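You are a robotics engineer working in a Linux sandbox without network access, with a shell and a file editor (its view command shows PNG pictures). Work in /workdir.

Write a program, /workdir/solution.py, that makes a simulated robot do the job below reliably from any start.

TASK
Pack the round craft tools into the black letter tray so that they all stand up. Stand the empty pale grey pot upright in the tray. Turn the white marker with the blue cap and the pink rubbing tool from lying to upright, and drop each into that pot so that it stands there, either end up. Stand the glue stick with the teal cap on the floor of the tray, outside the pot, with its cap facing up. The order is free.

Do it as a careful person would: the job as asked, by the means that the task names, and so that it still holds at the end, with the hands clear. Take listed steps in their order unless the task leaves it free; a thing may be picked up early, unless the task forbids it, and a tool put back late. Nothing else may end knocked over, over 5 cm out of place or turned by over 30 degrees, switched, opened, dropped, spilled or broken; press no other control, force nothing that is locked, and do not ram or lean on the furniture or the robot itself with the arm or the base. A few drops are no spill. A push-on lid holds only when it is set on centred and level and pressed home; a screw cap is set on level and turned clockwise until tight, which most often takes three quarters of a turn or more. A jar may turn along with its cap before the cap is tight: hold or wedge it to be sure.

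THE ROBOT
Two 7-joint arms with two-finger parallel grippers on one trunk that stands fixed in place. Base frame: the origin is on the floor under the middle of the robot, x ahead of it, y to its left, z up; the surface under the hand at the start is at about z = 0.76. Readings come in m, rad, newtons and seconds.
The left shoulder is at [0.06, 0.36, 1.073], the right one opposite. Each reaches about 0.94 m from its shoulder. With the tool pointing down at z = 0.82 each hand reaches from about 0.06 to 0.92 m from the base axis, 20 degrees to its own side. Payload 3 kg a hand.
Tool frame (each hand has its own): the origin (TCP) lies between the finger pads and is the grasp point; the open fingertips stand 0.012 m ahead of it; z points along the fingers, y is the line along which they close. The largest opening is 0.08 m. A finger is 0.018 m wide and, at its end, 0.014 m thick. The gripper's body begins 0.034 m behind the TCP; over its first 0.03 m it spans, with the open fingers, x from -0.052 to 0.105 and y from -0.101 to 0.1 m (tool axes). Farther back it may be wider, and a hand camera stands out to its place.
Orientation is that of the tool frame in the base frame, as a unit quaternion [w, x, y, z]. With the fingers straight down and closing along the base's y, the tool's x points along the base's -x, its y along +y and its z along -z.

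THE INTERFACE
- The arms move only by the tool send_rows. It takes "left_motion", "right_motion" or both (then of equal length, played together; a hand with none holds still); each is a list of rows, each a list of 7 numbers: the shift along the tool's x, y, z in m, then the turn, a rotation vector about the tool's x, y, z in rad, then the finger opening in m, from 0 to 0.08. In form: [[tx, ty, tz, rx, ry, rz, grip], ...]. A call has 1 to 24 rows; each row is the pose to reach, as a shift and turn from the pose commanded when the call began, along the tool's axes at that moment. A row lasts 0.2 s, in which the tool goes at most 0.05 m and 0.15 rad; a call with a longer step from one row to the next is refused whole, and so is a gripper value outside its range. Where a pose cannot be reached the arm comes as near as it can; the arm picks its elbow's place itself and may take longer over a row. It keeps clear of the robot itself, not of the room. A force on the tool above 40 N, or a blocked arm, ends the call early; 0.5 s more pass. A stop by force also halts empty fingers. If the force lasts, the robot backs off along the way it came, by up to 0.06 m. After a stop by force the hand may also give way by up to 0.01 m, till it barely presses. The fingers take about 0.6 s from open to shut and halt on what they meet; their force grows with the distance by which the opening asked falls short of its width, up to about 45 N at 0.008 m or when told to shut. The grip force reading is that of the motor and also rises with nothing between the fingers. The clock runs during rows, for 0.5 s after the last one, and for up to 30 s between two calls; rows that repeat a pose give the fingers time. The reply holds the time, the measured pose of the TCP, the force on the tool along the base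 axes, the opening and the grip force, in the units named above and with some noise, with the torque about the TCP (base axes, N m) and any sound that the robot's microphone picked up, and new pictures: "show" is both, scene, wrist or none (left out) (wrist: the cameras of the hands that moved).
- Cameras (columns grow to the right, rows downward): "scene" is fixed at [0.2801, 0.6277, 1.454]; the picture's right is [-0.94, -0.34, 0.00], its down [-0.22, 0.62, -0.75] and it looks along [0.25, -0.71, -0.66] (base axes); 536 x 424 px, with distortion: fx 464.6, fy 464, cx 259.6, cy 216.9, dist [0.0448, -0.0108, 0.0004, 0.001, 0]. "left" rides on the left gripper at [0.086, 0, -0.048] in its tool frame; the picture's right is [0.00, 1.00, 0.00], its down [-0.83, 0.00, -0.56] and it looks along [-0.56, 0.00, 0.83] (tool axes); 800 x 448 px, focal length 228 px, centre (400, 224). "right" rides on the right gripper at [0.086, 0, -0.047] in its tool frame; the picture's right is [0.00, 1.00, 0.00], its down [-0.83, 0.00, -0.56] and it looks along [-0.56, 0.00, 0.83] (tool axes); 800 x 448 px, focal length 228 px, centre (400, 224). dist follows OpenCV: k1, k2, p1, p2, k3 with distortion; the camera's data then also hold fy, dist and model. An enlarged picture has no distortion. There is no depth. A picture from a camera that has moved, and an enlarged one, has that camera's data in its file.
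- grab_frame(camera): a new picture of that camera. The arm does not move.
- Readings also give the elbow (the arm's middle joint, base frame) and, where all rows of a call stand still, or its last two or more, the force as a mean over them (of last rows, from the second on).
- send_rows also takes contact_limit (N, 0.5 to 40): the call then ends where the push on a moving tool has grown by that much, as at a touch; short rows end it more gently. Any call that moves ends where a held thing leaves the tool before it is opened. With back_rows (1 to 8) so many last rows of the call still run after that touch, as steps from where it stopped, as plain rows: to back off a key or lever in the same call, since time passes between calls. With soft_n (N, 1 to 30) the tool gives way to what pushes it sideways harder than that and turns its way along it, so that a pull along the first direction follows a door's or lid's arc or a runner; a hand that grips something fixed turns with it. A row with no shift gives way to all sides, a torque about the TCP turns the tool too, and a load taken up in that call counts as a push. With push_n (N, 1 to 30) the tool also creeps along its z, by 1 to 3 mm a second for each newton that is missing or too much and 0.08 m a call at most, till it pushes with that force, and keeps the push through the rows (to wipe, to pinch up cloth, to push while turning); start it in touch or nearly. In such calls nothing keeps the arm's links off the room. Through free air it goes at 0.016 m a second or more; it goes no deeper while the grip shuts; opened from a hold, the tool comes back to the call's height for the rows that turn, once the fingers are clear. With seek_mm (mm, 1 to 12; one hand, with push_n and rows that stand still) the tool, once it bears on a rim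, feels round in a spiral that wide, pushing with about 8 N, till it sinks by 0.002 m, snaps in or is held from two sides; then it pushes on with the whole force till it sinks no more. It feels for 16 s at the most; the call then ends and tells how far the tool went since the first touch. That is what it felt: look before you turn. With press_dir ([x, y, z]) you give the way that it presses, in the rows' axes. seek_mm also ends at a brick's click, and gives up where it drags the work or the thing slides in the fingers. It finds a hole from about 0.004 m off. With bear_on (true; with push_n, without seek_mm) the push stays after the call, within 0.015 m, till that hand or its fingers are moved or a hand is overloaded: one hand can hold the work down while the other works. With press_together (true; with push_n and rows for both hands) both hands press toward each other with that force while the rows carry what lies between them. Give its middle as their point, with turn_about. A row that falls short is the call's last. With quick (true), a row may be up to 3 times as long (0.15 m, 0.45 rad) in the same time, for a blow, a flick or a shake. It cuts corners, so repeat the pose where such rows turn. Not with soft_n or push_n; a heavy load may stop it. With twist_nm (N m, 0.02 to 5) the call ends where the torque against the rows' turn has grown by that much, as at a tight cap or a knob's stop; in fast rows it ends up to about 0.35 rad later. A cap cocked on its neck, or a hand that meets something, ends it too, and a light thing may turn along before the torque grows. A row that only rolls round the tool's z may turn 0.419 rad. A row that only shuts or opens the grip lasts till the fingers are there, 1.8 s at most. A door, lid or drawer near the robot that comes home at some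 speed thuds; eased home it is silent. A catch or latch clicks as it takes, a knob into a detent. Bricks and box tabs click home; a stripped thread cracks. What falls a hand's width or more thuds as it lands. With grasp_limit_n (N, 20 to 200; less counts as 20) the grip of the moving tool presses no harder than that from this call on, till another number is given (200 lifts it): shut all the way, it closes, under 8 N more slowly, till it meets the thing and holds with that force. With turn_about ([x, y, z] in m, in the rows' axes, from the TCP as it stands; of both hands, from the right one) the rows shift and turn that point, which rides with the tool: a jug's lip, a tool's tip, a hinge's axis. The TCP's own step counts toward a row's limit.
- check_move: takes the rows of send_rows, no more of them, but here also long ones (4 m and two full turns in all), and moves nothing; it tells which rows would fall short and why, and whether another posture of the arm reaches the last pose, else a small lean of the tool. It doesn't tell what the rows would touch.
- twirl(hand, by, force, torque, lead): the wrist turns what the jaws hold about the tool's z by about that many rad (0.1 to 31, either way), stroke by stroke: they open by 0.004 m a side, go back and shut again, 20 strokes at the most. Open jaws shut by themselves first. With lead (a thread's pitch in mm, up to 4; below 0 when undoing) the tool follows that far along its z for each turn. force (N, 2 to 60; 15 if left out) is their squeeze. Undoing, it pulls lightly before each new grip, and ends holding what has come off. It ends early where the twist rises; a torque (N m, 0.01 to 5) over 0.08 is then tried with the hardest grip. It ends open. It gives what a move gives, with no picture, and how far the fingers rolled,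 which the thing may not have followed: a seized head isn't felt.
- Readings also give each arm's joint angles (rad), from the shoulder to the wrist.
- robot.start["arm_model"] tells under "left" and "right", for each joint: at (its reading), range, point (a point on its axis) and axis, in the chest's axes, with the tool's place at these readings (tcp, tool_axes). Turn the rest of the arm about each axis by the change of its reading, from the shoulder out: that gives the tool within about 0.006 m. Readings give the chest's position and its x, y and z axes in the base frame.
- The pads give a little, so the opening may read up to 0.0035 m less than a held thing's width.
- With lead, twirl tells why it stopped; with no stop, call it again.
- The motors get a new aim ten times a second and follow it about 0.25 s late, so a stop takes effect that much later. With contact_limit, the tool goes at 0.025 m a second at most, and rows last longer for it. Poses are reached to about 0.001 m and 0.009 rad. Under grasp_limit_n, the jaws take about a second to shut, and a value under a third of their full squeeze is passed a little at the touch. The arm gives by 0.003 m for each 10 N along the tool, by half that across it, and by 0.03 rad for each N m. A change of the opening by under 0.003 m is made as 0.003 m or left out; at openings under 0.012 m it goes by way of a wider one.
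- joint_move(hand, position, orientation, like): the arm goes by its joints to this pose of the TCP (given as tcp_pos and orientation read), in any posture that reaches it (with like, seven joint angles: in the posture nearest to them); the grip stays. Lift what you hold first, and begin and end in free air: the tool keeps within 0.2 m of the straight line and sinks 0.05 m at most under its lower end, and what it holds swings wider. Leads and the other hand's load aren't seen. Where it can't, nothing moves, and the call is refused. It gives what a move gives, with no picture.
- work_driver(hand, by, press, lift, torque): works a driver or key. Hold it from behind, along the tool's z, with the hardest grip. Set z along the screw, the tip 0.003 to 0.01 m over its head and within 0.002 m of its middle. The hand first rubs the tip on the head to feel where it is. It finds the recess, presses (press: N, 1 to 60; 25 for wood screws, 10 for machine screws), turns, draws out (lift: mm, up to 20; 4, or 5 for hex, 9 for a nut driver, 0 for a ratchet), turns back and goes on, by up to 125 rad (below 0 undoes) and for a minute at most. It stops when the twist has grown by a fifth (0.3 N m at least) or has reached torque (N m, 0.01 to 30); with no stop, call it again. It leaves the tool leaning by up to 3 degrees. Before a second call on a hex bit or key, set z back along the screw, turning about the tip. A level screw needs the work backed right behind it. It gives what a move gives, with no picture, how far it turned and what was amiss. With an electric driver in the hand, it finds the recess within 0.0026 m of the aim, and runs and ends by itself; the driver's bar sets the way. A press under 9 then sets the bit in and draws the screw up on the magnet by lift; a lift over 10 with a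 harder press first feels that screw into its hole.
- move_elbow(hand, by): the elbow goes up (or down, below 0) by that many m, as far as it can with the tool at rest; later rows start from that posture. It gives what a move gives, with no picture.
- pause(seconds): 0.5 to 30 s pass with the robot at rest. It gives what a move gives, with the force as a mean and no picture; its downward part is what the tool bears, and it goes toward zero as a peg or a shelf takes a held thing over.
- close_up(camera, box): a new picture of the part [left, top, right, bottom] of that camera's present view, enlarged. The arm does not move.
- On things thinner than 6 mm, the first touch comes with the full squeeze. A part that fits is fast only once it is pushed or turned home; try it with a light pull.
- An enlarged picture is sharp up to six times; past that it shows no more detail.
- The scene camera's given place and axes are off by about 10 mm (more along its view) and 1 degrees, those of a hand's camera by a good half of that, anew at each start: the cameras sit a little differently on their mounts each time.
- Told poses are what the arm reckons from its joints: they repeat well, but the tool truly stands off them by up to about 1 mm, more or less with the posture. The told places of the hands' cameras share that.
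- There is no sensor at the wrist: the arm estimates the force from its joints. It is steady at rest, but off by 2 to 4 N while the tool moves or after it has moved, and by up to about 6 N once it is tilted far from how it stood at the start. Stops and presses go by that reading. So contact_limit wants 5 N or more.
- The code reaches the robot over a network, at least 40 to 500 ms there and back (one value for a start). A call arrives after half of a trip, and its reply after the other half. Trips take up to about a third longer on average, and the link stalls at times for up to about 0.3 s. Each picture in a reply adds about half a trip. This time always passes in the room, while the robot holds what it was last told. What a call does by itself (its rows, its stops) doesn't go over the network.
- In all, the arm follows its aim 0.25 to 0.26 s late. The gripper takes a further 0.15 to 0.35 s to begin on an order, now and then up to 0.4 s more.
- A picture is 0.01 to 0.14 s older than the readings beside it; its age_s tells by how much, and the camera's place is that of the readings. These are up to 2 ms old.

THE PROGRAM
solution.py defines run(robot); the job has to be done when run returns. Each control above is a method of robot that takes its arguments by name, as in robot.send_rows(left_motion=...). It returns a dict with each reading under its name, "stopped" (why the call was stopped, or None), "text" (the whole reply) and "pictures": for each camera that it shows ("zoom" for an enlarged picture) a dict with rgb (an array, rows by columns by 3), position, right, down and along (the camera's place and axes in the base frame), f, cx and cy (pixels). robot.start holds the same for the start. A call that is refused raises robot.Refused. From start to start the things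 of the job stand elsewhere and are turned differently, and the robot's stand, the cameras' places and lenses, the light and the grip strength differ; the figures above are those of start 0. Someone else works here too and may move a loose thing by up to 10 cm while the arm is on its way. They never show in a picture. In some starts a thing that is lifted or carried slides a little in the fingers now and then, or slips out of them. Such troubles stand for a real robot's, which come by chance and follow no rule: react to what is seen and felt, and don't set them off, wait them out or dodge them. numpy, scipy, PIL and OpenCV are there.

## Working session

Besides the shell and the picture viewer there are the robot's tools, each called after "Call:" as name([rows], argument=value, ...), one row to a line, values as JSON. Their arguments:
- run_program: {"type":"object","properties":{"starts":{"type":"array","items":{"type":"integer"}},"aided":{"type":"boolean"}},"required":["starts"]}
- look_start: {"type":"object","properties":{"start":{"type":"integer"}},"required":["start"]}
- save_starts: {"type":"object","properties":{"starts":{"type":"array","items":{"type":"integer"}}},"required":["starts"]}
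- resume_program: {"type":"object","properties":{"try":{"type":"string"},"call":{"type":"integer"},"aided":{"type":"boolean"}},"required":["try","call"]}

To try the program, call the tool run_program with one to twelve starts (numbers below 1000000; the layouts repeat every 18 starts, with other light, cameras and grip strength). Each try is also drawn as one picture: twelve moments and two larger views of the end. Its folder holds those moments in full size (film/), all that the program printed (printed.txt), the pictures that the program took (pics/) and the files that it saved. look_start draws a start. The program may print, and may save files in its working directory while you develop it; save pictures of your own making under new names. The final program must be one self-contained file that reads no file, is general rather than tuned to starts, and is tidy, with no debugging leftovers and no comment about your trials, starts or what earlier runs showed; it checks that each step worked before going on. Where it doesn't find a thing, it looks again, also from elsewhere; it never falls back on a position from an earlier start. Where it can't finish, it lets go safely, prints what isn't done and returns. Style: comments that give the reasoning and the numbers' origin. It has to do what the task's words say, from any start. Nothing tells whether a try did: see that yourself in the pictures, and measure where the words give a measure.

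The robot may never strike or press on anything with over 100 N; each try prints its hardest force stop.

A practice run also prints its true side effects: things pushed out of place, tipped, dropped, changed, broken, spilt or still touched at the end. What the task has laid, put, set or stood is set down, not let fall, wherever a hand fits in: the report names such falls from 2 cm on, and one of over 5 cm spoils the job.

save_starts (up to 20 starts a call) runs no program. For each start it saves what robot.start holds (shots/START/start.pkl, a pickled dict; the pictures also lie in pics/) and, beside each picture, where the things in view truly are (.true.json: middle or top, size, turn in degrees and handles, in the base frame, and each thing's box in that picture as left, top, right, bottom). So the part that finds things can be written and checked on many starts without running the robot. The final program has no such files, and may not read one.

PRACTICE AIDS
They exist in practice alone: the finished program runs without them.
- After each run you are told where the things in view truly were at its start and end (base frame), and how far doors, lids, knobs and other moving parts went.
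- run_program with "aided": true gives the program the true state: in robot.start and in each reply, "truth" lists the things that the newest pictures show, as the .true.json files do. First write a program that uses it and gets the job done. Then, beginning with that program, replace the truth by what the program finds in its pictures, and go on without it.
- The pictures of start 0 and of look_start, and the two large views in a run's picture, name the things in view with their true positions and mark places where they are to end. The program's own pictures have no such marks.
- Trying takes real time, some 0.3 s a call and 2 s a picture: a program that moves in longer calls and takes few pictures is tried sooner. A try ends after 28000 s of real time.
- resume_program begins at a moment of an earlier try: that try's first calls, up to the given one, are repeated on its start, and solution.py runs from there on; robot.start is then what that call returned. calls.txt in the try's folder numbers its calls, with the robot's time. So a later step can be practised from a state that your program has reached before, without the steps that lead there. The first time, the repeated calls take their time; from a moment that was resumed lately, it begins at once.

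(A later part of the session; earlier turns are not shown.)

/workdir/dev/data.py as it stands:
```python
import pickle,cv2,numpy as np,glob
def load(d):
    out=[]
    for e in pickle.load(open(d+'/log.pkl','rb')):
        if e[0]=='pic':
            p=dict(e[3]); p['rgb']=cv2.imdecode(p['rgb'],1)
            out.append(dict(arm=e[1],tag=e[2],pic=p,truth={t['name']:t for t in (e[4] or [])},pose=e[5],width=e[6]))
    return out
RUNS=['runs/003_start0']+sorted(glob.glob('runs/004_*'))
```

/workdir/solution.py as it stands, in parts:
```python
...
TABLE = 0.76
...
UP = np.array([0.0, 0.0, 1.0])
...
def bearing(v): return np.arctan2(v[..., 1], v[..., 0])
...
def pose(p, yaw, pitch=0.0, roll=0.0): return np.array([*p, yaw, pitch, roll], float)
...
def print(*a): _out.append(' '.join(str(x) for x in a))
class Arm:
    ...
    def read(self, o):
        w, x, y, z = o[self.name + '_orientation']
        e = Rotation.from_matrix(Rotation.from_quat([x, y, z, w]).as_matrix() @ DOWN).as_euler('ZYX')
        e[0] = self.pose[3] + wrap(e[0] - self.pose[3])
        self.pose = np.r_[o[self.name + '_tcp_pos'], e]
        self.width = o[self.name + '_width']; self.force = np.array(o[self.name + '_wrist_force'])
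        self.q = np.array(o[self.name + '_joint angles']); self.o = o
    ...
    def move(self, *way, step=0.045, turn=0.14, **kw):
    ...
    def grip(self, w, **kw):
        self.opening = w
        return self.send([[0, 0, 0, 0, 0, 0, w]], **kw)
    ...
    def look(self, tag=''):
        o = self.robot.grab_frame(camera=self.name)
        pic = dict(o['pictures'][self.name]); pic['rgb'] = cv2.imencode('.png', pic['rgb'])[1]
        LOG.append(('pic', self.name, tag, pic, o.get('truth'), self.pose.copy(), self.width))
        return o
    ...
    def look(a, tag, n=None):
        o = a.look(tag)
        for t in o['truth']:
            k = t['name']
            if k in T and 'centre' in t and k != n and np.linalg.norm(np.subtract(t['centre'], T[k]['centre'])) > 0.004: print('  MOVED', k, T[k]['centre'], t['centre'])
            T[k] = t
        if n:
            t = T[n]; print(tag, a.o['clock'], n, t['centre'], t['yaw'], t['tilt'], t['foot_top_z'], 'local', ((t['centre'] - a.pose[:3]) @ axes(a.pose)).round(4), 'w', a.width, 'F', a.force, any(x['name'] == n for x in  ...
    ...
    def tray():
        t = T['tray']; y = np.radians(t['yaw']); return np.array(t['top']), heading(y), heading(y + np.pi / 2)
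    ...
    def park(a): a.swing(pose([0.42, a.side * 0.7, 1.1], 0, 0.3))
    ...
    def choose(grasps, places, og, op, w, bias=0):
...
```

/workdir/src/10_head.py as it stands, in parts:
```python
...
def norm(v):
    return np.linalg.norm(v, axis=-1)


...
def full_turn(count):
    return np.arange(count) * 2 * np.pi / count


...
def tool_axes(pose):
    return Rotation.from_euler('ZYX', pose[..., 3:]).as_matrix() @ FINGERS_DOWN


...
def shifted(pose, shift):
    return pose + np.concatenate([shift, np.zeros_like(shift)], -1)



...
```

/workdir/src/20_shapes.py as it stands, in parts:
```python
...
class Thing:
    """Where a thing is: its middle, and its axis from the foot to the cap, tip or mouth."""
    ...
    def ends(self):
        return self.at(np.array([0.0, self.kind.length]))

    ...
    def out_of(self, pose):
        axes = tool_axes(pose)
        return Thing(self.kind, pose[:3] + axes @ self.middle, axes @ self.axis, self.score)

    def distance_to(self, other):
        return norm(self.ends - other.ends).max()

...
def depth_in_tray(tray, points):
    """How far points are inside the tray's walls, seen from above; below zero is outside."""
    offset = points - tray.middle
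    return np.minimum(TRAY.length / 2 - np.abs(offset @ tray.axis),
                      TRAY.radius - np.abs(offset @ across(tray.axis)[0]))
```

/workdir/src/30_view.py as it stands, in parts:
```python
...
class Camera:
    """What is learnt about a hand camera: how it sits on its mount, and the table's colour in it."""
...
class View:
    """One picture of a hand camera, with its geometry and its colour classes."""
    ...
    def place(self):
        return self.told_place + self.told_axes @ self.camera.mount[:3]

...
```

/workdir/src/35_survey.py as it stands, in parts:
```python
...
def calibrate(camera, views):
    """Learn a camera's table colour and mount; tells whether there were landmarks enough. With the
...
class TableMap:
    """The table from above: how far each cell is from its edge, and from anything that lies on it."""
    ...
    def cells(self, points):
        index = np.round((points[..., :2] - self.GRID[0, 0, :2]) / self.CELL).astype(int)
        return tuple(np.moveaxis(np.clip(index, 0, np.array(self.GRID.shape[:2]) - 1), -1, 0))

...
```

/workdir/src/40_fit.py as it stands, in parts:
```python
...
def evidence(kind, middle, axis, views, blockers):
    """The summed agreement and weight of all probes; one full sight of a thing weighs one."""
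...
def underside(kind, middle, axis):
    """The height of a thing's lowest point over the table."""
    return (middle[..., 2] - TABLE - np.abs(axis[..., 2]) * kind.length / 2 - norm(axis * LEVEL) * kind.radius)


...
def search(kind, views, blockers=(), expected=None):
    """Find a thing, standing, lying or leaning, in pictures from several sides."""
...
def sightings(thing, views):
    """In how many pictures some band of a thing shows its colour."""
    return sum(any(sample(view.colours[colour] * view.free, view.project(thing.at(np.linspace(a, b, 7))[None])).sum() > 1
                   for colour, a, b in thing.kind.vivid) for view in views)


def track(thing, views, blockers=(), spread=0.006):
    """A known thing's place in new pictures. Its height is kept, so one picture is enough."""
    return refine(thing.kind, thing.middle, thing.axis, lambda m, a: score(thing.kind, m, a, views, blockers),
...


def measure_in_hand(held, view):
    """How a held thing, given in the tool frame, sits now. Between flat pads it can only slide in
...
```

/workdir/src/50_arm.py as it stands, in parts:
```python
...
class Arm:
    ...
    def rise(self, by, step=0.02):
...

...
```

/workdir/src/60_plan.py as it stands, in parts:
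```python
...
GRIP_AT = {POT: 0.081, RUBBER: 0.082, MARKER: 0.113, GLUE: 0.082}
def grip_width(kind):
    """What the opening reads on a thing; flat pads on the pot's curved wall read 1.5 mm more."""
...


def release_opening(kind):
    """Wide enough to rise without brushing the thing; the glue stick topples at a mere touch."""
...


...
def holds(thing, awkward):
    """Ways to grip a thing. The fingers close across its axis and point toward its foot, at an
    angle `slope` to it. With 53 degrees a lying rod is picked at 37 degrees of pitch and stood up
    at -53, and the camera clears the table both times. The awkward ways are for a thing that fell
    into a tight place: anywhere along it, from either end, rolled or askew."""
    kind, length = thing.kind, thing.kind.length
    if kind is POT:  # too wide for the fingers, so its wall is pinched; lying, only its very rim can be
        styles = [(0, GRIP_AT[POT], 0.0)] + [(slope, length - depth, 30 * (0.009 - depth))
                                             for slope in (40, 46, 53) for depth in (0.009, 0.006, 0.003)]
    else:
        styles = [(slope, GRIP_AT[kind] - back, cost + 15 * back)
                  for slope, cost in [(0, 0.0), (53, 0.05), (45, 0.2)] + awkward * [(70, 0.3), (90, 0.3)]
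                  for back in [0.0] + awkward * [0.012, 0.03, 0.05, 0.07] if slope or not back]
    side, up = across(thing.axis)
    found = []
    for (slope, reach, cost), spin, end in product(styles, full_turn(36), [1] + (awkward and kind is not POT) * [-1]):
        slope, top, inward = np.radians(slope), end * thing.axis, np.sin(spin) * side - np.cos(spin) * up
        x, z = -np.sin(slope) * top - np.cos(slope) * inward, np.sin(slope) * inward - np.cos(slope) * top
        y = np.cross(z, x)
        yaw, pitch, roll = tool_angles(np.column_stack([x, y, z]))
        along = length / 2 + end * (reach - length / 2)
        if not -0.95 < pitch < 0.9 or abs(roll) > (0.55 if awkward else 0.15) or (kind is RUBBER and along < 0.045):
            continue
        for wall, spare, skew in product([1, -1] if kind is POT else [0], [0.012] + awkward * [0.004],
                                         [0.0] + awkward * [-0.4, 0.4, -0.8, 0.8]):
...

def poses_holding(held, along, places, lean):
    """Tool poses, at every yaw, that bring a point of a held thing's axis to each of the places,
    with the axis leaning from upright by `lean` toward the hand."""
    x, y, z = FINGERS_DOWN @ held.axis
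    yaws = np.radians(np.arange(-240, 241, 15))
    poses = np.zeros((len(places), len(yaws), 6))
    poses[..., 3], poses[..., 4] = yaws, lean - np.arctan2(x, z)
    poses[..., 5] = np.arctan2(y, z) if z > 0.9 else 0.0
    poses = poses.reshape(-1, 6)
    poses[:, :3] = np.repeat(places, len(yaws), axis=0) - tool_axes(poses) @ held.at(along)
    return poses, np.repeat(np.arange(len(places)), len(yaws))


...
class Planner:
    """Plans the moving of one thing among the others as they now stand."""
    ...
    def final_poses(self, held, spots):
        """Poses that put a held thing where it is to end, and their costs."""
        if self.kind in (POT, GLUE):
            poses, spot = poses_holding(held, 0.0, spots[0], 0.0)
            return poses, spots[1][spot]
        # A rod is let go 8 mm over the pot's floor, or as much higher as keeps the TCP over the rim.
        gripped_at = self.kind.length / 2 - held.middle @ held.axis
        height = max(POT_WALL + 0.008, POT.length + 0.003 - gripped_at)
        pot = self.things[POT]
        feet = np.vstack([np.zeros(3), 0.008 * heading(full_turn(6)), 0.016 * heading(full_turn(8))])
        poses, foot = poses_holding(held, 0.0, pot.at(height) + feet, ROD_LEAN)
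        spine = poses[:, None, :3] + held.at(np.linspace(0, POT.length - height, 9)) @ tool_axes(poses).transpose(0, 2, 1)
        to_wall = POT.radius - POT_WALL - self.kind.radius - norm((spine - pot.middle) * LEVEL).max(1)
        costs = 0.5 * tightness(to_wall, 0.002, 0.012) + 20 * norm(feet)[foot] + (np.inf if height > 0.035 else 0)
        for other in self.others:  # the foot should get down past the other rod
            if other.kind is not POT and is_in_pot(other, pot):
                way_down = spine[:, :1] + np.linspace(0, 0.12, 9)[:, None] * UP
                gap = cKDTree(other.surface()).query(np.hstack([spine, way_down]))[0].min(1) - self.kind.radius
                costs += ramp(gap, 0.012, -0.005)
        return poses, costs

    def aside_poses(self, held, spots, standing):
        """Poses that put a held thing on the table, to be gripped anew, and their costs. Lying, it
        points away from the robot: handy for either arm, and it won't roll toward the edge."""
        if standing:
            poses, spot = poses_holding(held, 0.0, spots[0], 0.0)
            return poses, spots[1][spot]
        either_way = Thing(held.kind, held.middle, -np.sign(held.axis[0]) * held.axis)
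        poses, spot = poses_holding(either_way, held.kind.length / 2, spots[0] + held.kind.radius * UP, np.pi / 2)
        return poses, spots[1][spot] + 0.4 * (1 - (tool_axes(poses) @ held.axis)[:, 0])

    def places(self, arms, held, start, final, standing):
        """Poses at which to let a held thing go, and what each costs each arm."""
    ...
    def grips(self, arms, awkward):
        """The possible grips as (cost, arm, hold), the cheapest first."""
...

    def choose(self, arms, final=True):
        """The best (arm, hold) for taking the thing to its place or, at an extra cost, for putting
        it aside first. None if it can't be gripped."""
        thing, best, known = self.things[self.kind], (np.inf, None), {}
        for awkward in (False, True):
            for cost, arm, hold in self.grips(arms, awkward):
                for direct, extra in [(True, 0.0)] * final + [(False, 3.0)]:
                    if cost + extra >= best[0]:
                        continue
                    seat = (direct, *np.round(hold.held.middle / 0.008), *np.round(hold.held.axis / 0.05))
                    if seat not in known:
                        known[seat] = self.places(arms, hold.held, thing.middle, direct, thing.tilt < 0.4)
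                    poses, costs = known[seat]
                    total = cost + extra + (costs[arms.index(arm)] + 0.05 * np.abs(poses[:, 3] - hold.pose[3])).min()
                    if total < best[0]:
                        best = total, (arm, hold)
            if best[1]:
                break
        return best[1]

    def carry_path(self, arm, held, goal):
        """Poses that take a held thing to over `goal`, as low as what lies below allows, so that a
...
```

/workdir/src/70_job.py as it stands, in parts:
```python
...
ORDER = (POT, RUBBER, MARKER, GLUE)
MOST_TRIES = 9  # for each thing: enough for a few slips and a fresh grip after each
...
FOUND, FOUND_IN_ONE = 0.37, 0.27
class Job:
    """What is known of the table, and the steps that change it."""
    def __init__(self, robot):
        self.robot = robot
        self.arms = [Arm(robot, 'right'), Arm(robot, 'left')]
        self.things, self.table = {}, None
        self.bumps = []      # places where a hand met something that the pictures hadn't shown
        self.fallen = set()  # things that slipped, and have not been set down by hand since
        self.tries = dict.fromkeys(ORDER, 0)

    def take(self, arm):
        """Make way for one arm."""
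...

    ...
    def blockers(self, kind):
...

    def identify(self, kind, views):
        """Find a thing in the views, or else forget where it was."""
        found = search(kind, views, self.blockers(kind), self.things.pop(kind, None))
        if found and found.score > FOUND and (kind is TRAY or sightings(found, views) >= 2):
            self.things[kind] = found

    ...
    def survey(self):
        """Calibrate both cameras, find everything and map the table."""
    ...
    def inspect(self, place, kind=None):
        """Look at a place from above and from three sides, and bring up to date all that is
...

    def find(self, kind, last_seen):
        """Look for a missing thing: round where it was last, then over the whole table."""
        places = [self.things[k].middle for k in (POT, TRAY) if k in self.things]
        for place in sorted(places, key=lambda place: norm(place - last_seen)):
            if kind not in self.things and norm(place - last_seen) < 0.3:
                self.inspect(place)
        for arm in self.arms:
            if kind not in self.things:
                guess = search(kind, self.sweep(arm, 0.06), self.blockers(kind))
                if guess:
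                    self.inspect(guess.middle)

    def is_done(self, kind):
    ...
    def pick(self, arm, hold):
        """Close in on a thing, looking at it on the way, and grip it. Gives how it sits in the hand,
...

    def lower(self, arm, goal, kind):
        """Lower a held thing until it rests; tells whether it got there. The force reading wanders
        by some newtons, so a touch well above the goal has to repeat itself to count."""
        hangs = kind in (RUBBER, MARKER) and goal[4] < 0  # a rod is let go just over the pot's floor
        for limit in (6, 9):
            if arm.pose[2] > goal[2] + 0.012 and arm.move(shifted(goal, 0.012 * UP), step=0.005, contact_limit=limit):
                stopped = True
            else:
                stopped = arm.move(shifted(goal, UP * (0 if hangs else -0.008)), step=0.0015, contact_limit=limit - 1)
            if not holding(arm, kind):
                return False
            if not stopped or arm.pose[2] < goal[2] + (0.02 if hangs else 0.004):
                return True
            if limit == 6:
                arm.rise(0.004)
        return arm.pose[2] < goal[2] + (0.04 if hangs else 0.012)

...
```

```bash
cd /workdir && python - <<'E'
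p='/workdir/src/70_job.py'; s=open(p).read()
a=s.index("    def lower(")
s=s[:a]+'''    def holding(self, arm):
        """Fingers that have lost their thing close all the way."""
        return self.held is not None and arm.width > 0.0025

    def lower(self, arm, goal, hanging=False):
        """Lower the held thing until it rests or, if it is to be let go hanging, to the goal; tells
        whether it got there. The force reading wanders by some newtons, so a touch well above the
        goal has to come twice to count."""
        arm.move(shifted(goal, UP * (arm.pose[2] - goal[2])), step=0.02)
        for limit, near_enough in [(5, 0.02 if hanging else 0.004), (8, 0.04 if hanging else 0.012)]:
            stopped = (arm.move(shifted(goal, 0.012 * UP), step=0.005, contact_limit=limit + 1)
                       or arm.move(shifted(goal, UP * (0.0 if hanging else -0.01)), step=0.0015, contact_limit=limit))
            if not self.holding(arm):
                return False
            if not stopped or arm.pose[2] < goal[2] + near_enough:
                return True
            arm.rise(0.005)
        self.bumps.append(self.held.out_of(arm.pose).ends[:1])
        return False

    def target_shift(self, view):
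        """How far the pot or tray, over which the held thing now hangs, has been moved since it was
        last seen. None if it is gone."""
        kind = TRAY if self.held.kind in (POT, GLUE) else POT
        was = self.things[kind]
        agreement, weight = evidence(kind, was.middle, was.axis, [view], ())
        if weight[0] < 0.15 or agreement[0] > FOUND * weight[0]:
            return np.zeros(3)
        now = track(was, [view], spread=0.05)
        if norm(now.middle - was.middle) < 0.008:
            return np.zeros(3)
        if now.score < FOUND_IN_ONE:
            return None
        self.things[kind] = now
        return now.middle - was.middle

    def deliver(self, arm, final, standing):
        """Carry the held thing to its place, or aside, and lower it there; tells whether that
        worked. If it has slid on the way, or its place was moved, the rest is planned anew."""
        for _ in range(3):
            if not self.holding(arm):
                break
            planner, held = Planner(self.held.kind, self.things, self.table, self.bumps), self.held
            poses, costs = planner.places([arm], held, held.out_of(arm.pose).middle, final, standing)
            costs = costs[0] + 0.05 * np.abs(poses[:, 3] - arm.pose[3])
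            goal = poses[costs.argmin()]
            if np.isinf(costs.min()) or arm.move(*planner.carry_path(arm, held, goal), step=0.035):
                break
            view = arm.look()
            self.held = measure_in_hand(held, view)
            slide = tool_axes(goal) @ (self.held.middle - held.middle)
            shift = self.target_shift(view) if final else np.zeros(3)
            if shift is None:
                break
            if not shift.any() and self.held.distance_to(held) < 0.008:
                if self.lower(arm, shifted(goal, -slide), hanging=final and held.kind in (RUBBER, MARKER)):
                    return True
        return False

    def transfer(self, arm, hold, final=True):
        """Pick a thing up, set it down in its place or aside, and see how things stand then."""
        kind = hold.held.kind
        self.held = self.pick(self.take(arm), hold)
        if self.held:
            source, standing = arm.pose, self.things[kind].tilt < 0.4
            arm.rise(0.03, step=0.01)
            if self.holding(arm):
                self.held = measure_in_hand(self.held, arm.look())
            placed = (final and self.deliver(arm, True, standing)) or self.deliver(arm, False, standing)
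            if not placed and self.holding(arm):  # nowhere else will do: back where it came from
                planner = Planner(kind, self.things, self.table, self.bumps)
                arm.move(*planner.carry_path(arm, self.held, source), step=0.035)
                self.lower(arm, source)
            self.fallen = self.fallen - {kind} if self.holding(arm) else self.fallen | {kind}
            self.things[kind], self.held = self.held.out_of(arm.pose), None
            arm.grip(release_opening(kind))
        arm.rise(0.05, step=0.012)
        self.inspect(self.things[kind].middle, kind)

    def advance(self, kind):
        """Do the next thing that brings a thing nearer its place."""
        self.tries[kind] += 1
        if kind not in self.things:
            self.find(kind)
            self.tries[kind] += 0 if kind in self.things else 3
            return
        choice = Planner(kind, self.things, self.table, self.bumps).choose(self.arms)
        if choice:
            self.transfer(*choice)
        else:
            self.make_room(kind)

    def make_room(self, kind):
        self.inspect(self.things[kind].middle, kind)
        self.tries[kind] += 3

    def pack(self):
        if not self.survey():
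            return
        while True:
            pot_stands = POT in self.things and self.things[POT].tilt < 0.1
            todo = [kind for kind in ORDER if not self.is_done(kind) and self.tries[kind] < MOST_TRIES
                    and (pot_stands or kind in (POT, GLUE))]
            if not todo:
                return
            self.advance(todo[0])

    def finish(self):
        """Set down whatever is still held, take the hands away and tell what is left undone."""
        for arm in self.arms:
            if arm.opening == 0 and self.holding(arm):
                arm.move(shifted(arm.pose, UP * (TABLE - arm.pose[2])), step=0.003, contact_limit=6)
                arm.grip(release_opening(self.held.kind))
            arm.park()
        undone = [kind.name for kind in ORDER if not self.is_done(kind)]
        print('Not standing in place: ' + ', '.join(undone) + '.' if undone else 'All four things stand in the tray.')


def run(robot):
    job = Job(robot)
    try:
        job.pack()
    except robot.Refused as refusal:
        print('The robot refused a move:', refusal)
    job.finish()
'''
s=s.replace("        self.things, self.table = {}, None\n","        self.things, self.table = {}, None\n        self.last_seen = {}  # where things were before they went missing\n        self.held = None     # the thing in a hand, in that hand's frame\n")
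s=s.replace('''        found = search(kind, views, self.blockers(kind), self.things.pop(kind, None))
''','''        expected = self.things.pop(kind, None)
        if expected:
            self.last_seen[kind] = expected.middle
        found = search(kind, views, self.blockers(kind), expected)
''')
s=s.replace('''    def find(self, kind, last_seen):
        """Look for a missing thing: round where it was last, then over the whole table."""
''','''    def find(self, kind):
        """Look for a missing thing: in the pot and tray if it was near them, then all over the table."""
        last_seen = self.last_seen.get(kind, np.inf)
''')
open(p,'w').write(s)
E
cat > dev/trace.py <<'E'


# ---- development tracing
import pickle as _pk, time as _tm, traceback as _tb
_LOG, _OUT, _S = [], [], dict(truth={}, tag='', clock=0, job=None)
_N = {'pot':'brush pot','rubbing tool':'burnisher','marker':'marker pen','glue stick':'glue stick','tray':'letter tray'}
np.set_printoptions(suppress=True, linewidth=200, precision=3)
def _say(*a): _OUT.append(f"{_S['clock']:6.1f} " + ' '.join(str(x) for x in a))
def _desc(t):
    if t is None: return 'None'
    tr = _S['truth'].get(_N[t.kind.name]); s = f'{t.kind.name[:3]} {t.middle} tilt {np.degrees(t.tilt):.0f} yaw {np.degrees(bearing(t.axis)):.0f} sc {t.score:.2f}'
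    if tr: s += f" ERR {((t.middle - tr['centre']) * 1000).round().astype(int)[:2 if t.kind is TRAY else 3]} tilt {tr['tilt']} z {tr['foot_top_z']}"
    return s
def _wrap(owner, name, after=None, tag=False):
    f = owner[name] if isinstance(owner, dict) else getattr(owner, name)
    def g(*a, **k):
        old = _S['tag']
        if tag: _S['tag'] = name
        t = _tm.process_time(); r = f(*a, **k); _S['dt'] = round(_tm.process_time() - t, 1); _S['tag'] = old
        if after: after(r, *a, **k)
        return r
    if isinstance(owner, dict): owner[name] = g
    else: setattr(owner, name, g)
def _look(self):
    o = self.robot.grab_frame(camera=self.name); p = o['pictures'][self.name]
    for t in o.get('truth') or []: _S['truth'][t['name']] = t
    q = dict(p); q['rgb'] = cv2.imencode('.png', p['rgb'])[1]
    _LOG.append(('pic', self.name, _S['tag'], q, o.get('truth'), self.pose.copy(), self.width))
    return View(p, self.camera, self.pose, self.width)
Arm.look = _look
_n = lambda: len(_LOG) - 1
def _rd(r, self, reply): _S['clock'] = reply['clock']; _S['reply'] = reply
_wrap(Arm, 'read', _rd)
_wrap(Arm, 'move', lambda r, a, *w, **k: r and _say('  STOP', r[:70], 'short by', (a.pose - w[-1]), k, _S['reply'][a.name + '_wrist_force'], _S['reply'][a.name + '_joint angles'] if 'short' in r else ''))
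_wrap(Arm, 'grip', lambda r, a, w: w == 0 and _say('  grip', a.width, r))
_wrap(Arm, 'swing', lambda r, a, g: r and _say('  swing stop', r, g))
_wrap(globals(), 'calibrate', lambda r, c, v: _say('cal', r, c.mount * 1000))
_wrap(globals(), 'search', lambda r, k, v, *a: _say(f'  #{_n()} search', _desc(r), 'seen', r and k is not TRAY and sightings(r, v)))
_wrap(globals(), 'track', lambda r, t, *a, **k: (t.kind is not TRAY or r.distance_to(t) > 0.006) and _say(f'  #{_n()} track', _desc(r)))
_wrap(globals(), 'measure_in_hand', lambda r, h, v: _say(f'  #{_n()} inhand d', ((r.middle - h.middle) * 1000).round(), round(norm(r.axis - h.axis), 2), _desc(r.out_of(v.pose))))
_wrap(Planner, 'choose', lambda r, p, *a, **k: _say('CHOOSE', p.kind.name, _S['dt'], 's', r and (r[0].name, r[1].pose, float(r[1].opening), round(float(r[1].cost), 2))))
_wrap(Planner, 'carry_path', lambda r, p, arm, held, goal: _say('  carry', len(r), 'top', r[:, 2].max().round(3), 'goal', goal))
_wrap(Job, 'sweep', tag=True); _wrap(Job, 'pick', lambda r, *a: r is None and _say('  PICK FAILED'), True)
_wrap(Job, 'inspect', lambda r, j, *a: _say('  done:', [k.name[:3] for k in ORDER if j.is_done(k)]), True)
_wrap(Job, 'deliver', lambda r, j, a, f, s: (not r or not f) and _say('  DELIVER', 'final' if f else 'aside', r), True)
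_wrap(Job, 'lower', lambda r, j, a, g, **k: _say('  lower', r, round((a.pose - g)[2] * 1000, 1)))
def _ts(r, j, v):
    t = j.things[TRAY if j.held.kind in (POT, GLUE) else POT]; a, w = evidence(t.kind, t.middle, t.axis, [v], ())
    _say('  target', r, (a / (w + 1e-9)).round(2), w.round(2))
_wrap(Job, 'target_shift', _ts)
_wrap(Job, 'find', lambda r, j, k: _say('FIND', k.name, k in j.things))
_wrap(Job, '__init__', lambda r, j, *a: _S.update(job=j))
_run = run
def run(robot):
    try: _run(robot)
    except Exception: print(_tb.format_exc()[-900:]); _say(_tb.format_exc())
    finally:
        j = _S['job']; print('tries', list(j.tries.values()), 'cpu', round(_tm.process_time()))
        _LOG.append(('cams', {a.name: (a.camera.mount, a.camera.table_colour) for a in j.arms}, {k: v for k, v in robot.start.items() if k != 'pictures'}))
        _pk.dump(_LOG, open('log.pkl', 'wb')); open('out.txt', 'w').write('\n'.join(_OUT) + '\n')
E
cat > build.sh <<'E'
#!/bin/sh
# usage: ./build.sh [extra dev pieces]
cd /workdir && cat src/*.py "$@" > solution.py && python -m py_compile solution.py && wc -l solution.py
E
chmod +x build.sh; ./build.sh dev/trace.py
cat > dev/plan_test.py <<'E'
import sys,glob,pickle,time,json
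for f in sorted(glob.glob('src/*.py')): exec(compile(open(f).read(),f,'exec'))
np.set_printoptions(suppress=True,linewidth=200,precision=2)
sys.path.insert(0,'dev'); from data import load
class R: start=pickle.load(open('shots/0/start.pkl','rb'))
arms=[Arm(R,'right'),Arm(R,'left')]
CAL=pickle.load(open('dev/CAL.pkl','rb')); ims=[]
for d in sorted(glob.glob('runs/005*')):
    D=load(d); V=[]
    for arm in ['right','left']:
        c=Camera(); W=[View(e['pic'],c,e['pose'],e['width']) for e in D[:10] if e['arm']==arm]; calibrate(c,W); V+=W
    T={k:search(k,V) for k in (TRAY,)+ORDER}; m=TableMap(V,list(T.values()))
    im=None; print(d)
    for k in ORDER:
        t0=time.time(); P=Planner(k,T,m,[]); arm,h=P.choose(arms); t1=time.time()
        if im is None: im=cv2.resize(np.dstack([np.clip(255-P.risk*20,0,255)*(P.heights<TABLE+.002)]*3).astype(np.uint8),None,fx=3,fy=3,interpolation=0)
        arm.pose=shifted(h.pose,.03*UP); arm.width=grip_width(k)
        poses,costs=P.places([arm],h.held,T[k].middle,True,True); costs=costs[0]+.05*np.abs(poses[:,3]-arm.pose[3]); g=poses[costs.argmin()]
        path=P.carry_path(arm,h.held,g); T[k]=h.held.out_of(g)
        print(' ',k.name[:3],arm.name[0],h.pose,round(h.cost,2),g,round(costs.min(),2),len(path),round(t1-t0,1),round(time.time()-t1,1))
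        for p in path:
            t=h.held.out_of(p); i,j=m.cells(t.middle); cv2.circle(im,(int(j*3),int(i*3)),int(1+underside(k,t.middle,t.axis)*40),{POT:(0,200,200),RUBBER:(255,0,255),MARKER:(255,0,0),GLUE:(0,160,0)}[k],1)
    ims.append(im[40:460,90:840])
cv2.imwrite('/tmp/a.png',cv2.resize(np.vstack([np.hstack(ims[i:i+2]) for i in range(0,8,2)]),None,fx=.8,fy=.8,interpolation=cv2.INTER_AREA))
E
python dev/plan_test.py
```

```text
1419 solution.py
runs/005_start10
  pot r [ 0.47  0.04  0.84 -0.7   0.    0.  ] 0.0 [ 0.48 -0.17  0.84 -0.79  0.    0.  ] 1.27 12 3.0 0.2
  rub l [ 0.75  0.07  0.78 -2.47  0.59 -0.  ] 0.05 [ 0.46 -0.2   0.86 -1.57 -0.75  0.  ] 0.71 32 0.7 0.3
  mar l [ 0.51  0.13  0.77 -0.13  0.64 -0.  ] 0.05 [ 0.46 -0.19  0.89 -1.57 -0.75  0.  ] 1.64 28 0.6 0.3
  glu r [ 0.37  0.06  0.84 -0.52  0.    0.  ] 0.0 [ 0.48 -0.32  0.85 -0.52  0.    0.  ] 2.03 32 1.3 0.3
runs/005_start11
  pot r [ 0.63 -0.03  0.84 -0.    0.    0.  ] 0.0 [ 0.54 -0.21  0.84  0.    0.    0.  ] 1.24 12 3.0 0.2
  rub l [ 0.8   0.12  0.78 -2.47  0.56 -0.  ] 0.05 [ 0.53 -0.17  0.86 -2.36 -0.75  0.  ] 0.7 30 0.8 0.3
  mar l [ 0.54  0.15  0.77 -2.45  0.65  0.  ] 0.05 [ 0.54 -0.17  0.89 -2.36 -0.75  0.  ] 1.6 27 0.6 0.3
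  glu r [ 0.49  0.01  0.84 -0.7   0.    0.  ] 0.0 [ 0.62 -0.19  0.85 -0.79  0.    0.  ] 1.91 18 1.4 0.4
runs/005_start12
  pot r [ 0.55  0.12  0.84 -0.    0.    0.  ] 0.0 [ 0.53 -0.35  0.84  0.    0.    0.  ] 0.92 25 3.2 0.3
  rub l [ 0.8   0.07  0.78 -2.46  0.58  0.  ] 0.05 [ 0.52 -0.32  0.86 -1.83 -0.75  0.  ] 0.75 34 0.8 0.3
  mar l [0.46 0.36 0.78 1.16 0.64 0.  ] 0.05 [ 0.52 -0.32  0.89 -1.83 -0.75  0.  ] 1.86 47 0.7 0.4
  glu r [ 0.42  0.07  0.84 -0.52  0.    0.  ] 0.0 [ 0.55 -0.42  0.85 -0.52  0.    0.  ] 2.13 36 1.3 0.4
runs/005_start13
  pot r [ 0.6  -0.04  0.84 -0.    0.    0.  ] 0.0 [ 0.54 -0.25  0.84  0.    0.    0.  ] 1.23 12 3.4 0.2
  rub l [ 0.75  0.07  0.78 -2.46  0.57 -0.  ] 0.05 [ 0.53 -0.21  0.86 -2.36 -0.75  0.  ] 0.71 28 0.8 0.4
  mar l [ 0.48  0.01  0.78 -1.28  0.34 -0.19] 0.67 [ 0.53 -0.2   0.88 -2.09 -1.05  0.  ] 1.77 26 7.9 0.4
  glu l [ 0.38  0.03  0.84 -0.    0.    0.  ] 0.0 [ 0.45 -0.3   0.85  0.    0.    0.  ] 1.95 21 1.4 0.4
runs/005_start15
  pot r [ 0.6  -0.09  0.84 -0.    0.    0.  ] 0.0 [ 0.53 -0.33  0.84  0.    0.    0.  ] 1.27 14 3.3 0.3
  rub l [ 0.75  0.07  0.78 -2.46  0.57 -0.  ] 0.05 [ 0.52 -0.3   0.86 -1.83 -0.75  0.  ] 0.74 32 0.8 0.3
  mar l [ 0.52  0.3   0.77 -0.01  0.65  0.  ] 0.05 [ 0.52 -0.3   0.89 -1.83 -0.75  0.  ] 1.79 42 0.7 0.4
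  glu l [ 0.46 -0.16  0.84 -1.57  0.    0.  ] 0.0 [ 0.41 -0.28  0.85 -1.05  0.    0.  ] 1.13 10 1.3 0.3
runs/005_start7
  pot r [ 0.48 -0.06  0.84 -0.7   0.    0.  ] 0.0 [ 0.49 -0.26  0.84 -0.79  0.    0.  ] 0.77 12 3.5 0.3
  rub l [ 0.75  0.02  0.78 -2.46  0.58 -0.  ] 0.05 [ 0.46 -0.3   0.86 -1.83 -0.75  0.  ] 0.73 33 0.8 0.3
  mar l [ 0.52  0.2   0.78 -1.02  0.34 -0.19] 0.49 [ 0.46 -0.28  0.89 -1.83 -1.05  0.  ] 1.64 39 10.0 0.3
  glu r [ 0.49  0.07  0.84 -0.52  0.    0.  ] 0.0 [ 0.5  -0.41  0.85 -0.52  0.    0.  ] 1.53 32 1.3 0.4
runs/005_start8
  pot r [ 0.57  0.1   0.84 -0.    0.    0.  ] 0.0 [ 0.55 -0.34  0.84  0.    0.    0.  ] 1.12 33 3.5 0.3
  rub l [ 0.75  0.07  0.78 -2.46  0.57 -0.  ] 0.05 [ 0.55 -0.31  0.86 -0.52 -0.75  0.  ] 0.79 32 0.8 0.5
  mar l [ 0.5   0.25  0.77 -2.    0.64 -0.  ] 0.05 [ 0.54 -0.31  0.89 -0.26 -0.75  0.  ] 1.75 39 0.7 0.5
  glu l [ 0.41 -0.14  0.84 -0.    0.    0.  ] 0.0 [ 0.42 -0.32  0.85  0.    0.    0.  ] 1.19 12 1.4 0.4
runs/005_start9
  pot r [ 0.43 -0.08  0.84  1.05  0.    0.  ] 0.0 [ 0.53 -0.3   0.84  1.05  0.    0.  ] 1.35 15 3.6 0.3
  rub l [ 0.75  0.02  0.78 -2.47  0.57  0.  ] 0.05 [ 0.49 -0.29  0.86 -1.83 -0.75  0.  ] 0.74 31 0.8 0.3
  mar l [ 0.43  0.04  0.78 -3.55  0.35 -0.19] 0.94 [ 0.5  -0.27  0.86 -1.57 -1.05  0.  ] 1.95 33 6.0 0.3
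  glu r [0.37 0.13 0.84 1.57 0.   0.  ] 0.0 [ 0.54 -0.37  0.85  1.57  0.    0.  ] 2.02 36 1.3 0.4
```

View /tmp/a.png

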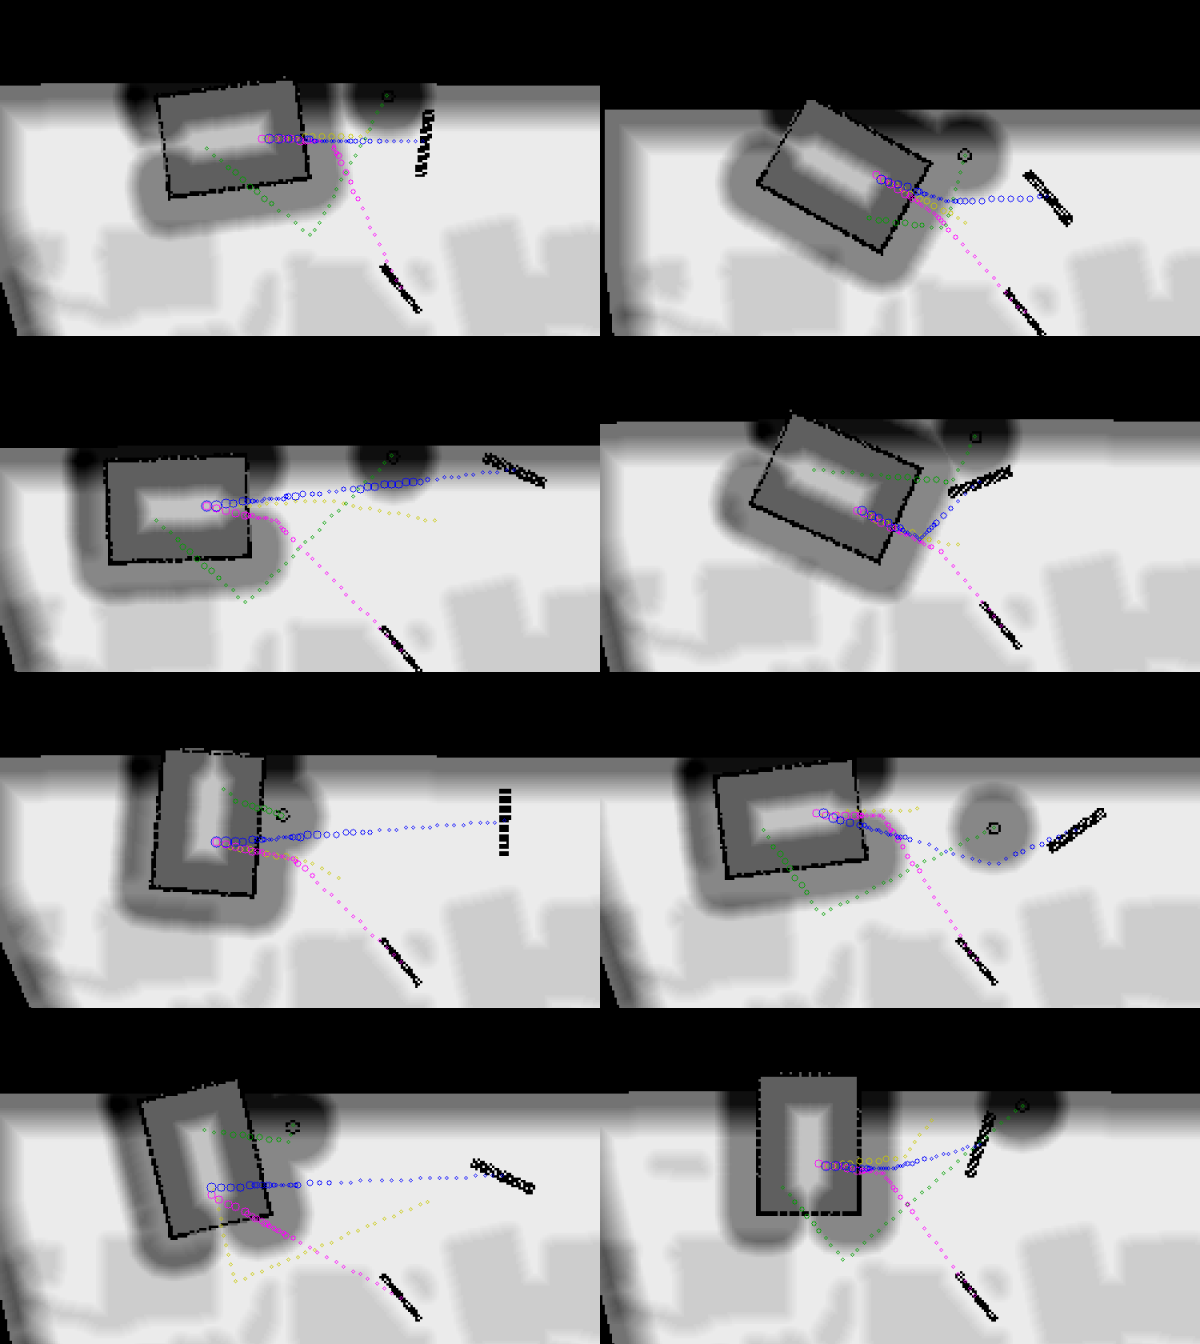

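```bash
cd /workdir && python - <<'E'
p='/workdir/src/60_plan.py'; s=open(p).read()
s=s.replace("""    found = []
    for (slope, reach, cost), spin, end in product(styles, full_turn(36), [1] + (awkward and kind is not POT) * [-1]):
""","""    ends = [1, -1] if kind is MARKER or (awkward and kind is not POT) else [1]
    found = []
    for (slope, reach, cost), spin, end in product(styles, full_turn(36), ends):
""")
s=s.replace("""        gripped_at = self.kind.length / 2 - held.middle @ held.axis
""","""        held = foot_first(held)
        gripped_at = self.kind.length / 2 - held.middle @ held.axis
""")
s=s.replace("""        either_way = Thing(held.kind, held.middle, -np.sign(held.axis[0]) * held.axis)
        poses, spot = poses_holding(either_way, held""","""        poses, spot = poses_holding(foot_first(held), held""")
s=s.replace('''def poses_holding(''','''def foot_first(held):
    """A held thing with the end that points away from the hand taken for its foot."""
    return Thing(held.kind, held.middle, -np.sign(held.axis[0] + held.axis[2]) * held.axis)


def poses_holding(''')
s=s.replace('''        """The best (arm, hold) for taking the thing to its place or, at an extra cost, for putting
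        it aside first. None if it can't be gripped."""
        thing, best, known = self.things[self.kind], (np.inf, None), {}
        for awkward in (False, True):
            for cost, arm, hold in self.grips(arms, awkward):
                for direct, extra in [(True, 0.0)] * final + [(False, 3.0)]:
                    if cost + extra >= best[0]:
                        continue
                    seat = (direct, *np.round(hold.held.middle / 0.008), *np.round(hold.held.axis / 0.05))
                    if seat not in known:
                        known[seat] = self.places(arms, hold.held, thing.middle, direct, thing.tilt < 0.4)
                    poses, costs = known[seat]
                    total = cost + extra + (costs[arms.index(arm)] + 0.05 * np.abs(poses[:, 3] - hold.pose[3])).min()
                    if total < best[0]:
                        best = total, (arm, hold)
            if best[1]:
                break
        return best[1]
''','''        """The best (arm, hold, final) for taking the thing to its final place, or aside; or None."""
        thing, lowest, best, known = self.things[self.kind], np.inf, None, {}
        for cost, arm, hold in self.grips(arms, awkward):
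            if cost >= lowest:
                break
            seat = (*np.round(hold.held.middle / 0.008), *np.round(hold.held.axis / 0.05))
            if seat not in known:  # grips that hold the thing alike share their places
                known[seat] = self.places(arms, hold.held, thing.middle, final, thing.tilt < 0.4)
            poses, costs = known[seat]
            cost += (costs[arms.index(arm)] + 0.05 * np.abs(poses[:, 3] - hold.pose[3])).min()
            if cost < lowest:
                lowest, best = cost, (arm, hold, final)
        return best
''').replace("def choose(self, arms, final=True):","def choose(self, arms, final, awkward=False):")
s=s.replace("""        styles = [(0, GRIP_AT[POT], 0.0)] + [(slope, length - depth, 30 * (0.009 - depth))
                                             for slope in (40, 46, 53) for depth in (0.009, 0.006, 0.003)]
""","""        styles = [(0, GRIP_AT[POT], 0.0)] if thing.tilt < 0.4 else [
            (slope, length - depth, 30 * (0.009 - depth)) for slope in (0, 40, 46, 53) for depth in (0.009, 0.006, 0.003)]
""")
open(p,'w').write(s)
p='/workdir/src/70_job.py'; s=open(p).read()
a=s.index("    def advance("); b=s.index("    def make_room")
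s=s[:a]+'''    def planner(self, kind):
        return Planner(kind, self.things, self.table, self.bumps)

    def advance(self, todo):
        """Do one step: pack the first thing that can go straight to its place. If none can, look
        for the first one, or get it out to where it can be gripped properly."""
        for kind in todo:
            choice = kind in self.things and self.planner(kind).choose(self.arms, final=True)
            if choice:
                self.tries[kind] += 1
                return self.transfer(*choice)
            if kind not in self.things or depth_in_tray(self.things[TRAY], self.things[kind].middle) > 0:
                break  # packing others first would only crowd the tray
        else:
            kind = todo[0]
        self.tries[kind] += 1
        if kind not in self.things:
            self.find(kind)
            self.tries[kind] += 0 if kind in self.things else 3
            return None
        choice = self.planner(kind).choose(self.arms, final=False, awkward=True)
        return self.transfer(*choice) if choice else self.make_room(kind)

'''+s[b:]
s=s.replace("self.advance(todo[0])","self.advance(todo)")
s=s.replace("Planner(self.held.kind, self.things, self.table, self.bumps), self.held","self.planner(self.held.kind), self.held")
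s=s.replace("""                planner = Planner(kind, self.things, self.table, self.bumps)
                arm.move(*planner.carry_path(""","""                arm.move(*self.planner(kind).carry_path(""")
open(p,'w').write(s)
E
wc -l src/*; ./build.sh dev/trace.py
```

```text
   94 src/10_head.py
  114 src/20_shapes.py
   85 src/30_view.py
  105 src/35_survey.py
  260 src/40_fit.py
  120 src/50_arm.py
  298 src/60_plan.py
  293 src/70_job.py
 1369 total
1429 solution.py
```

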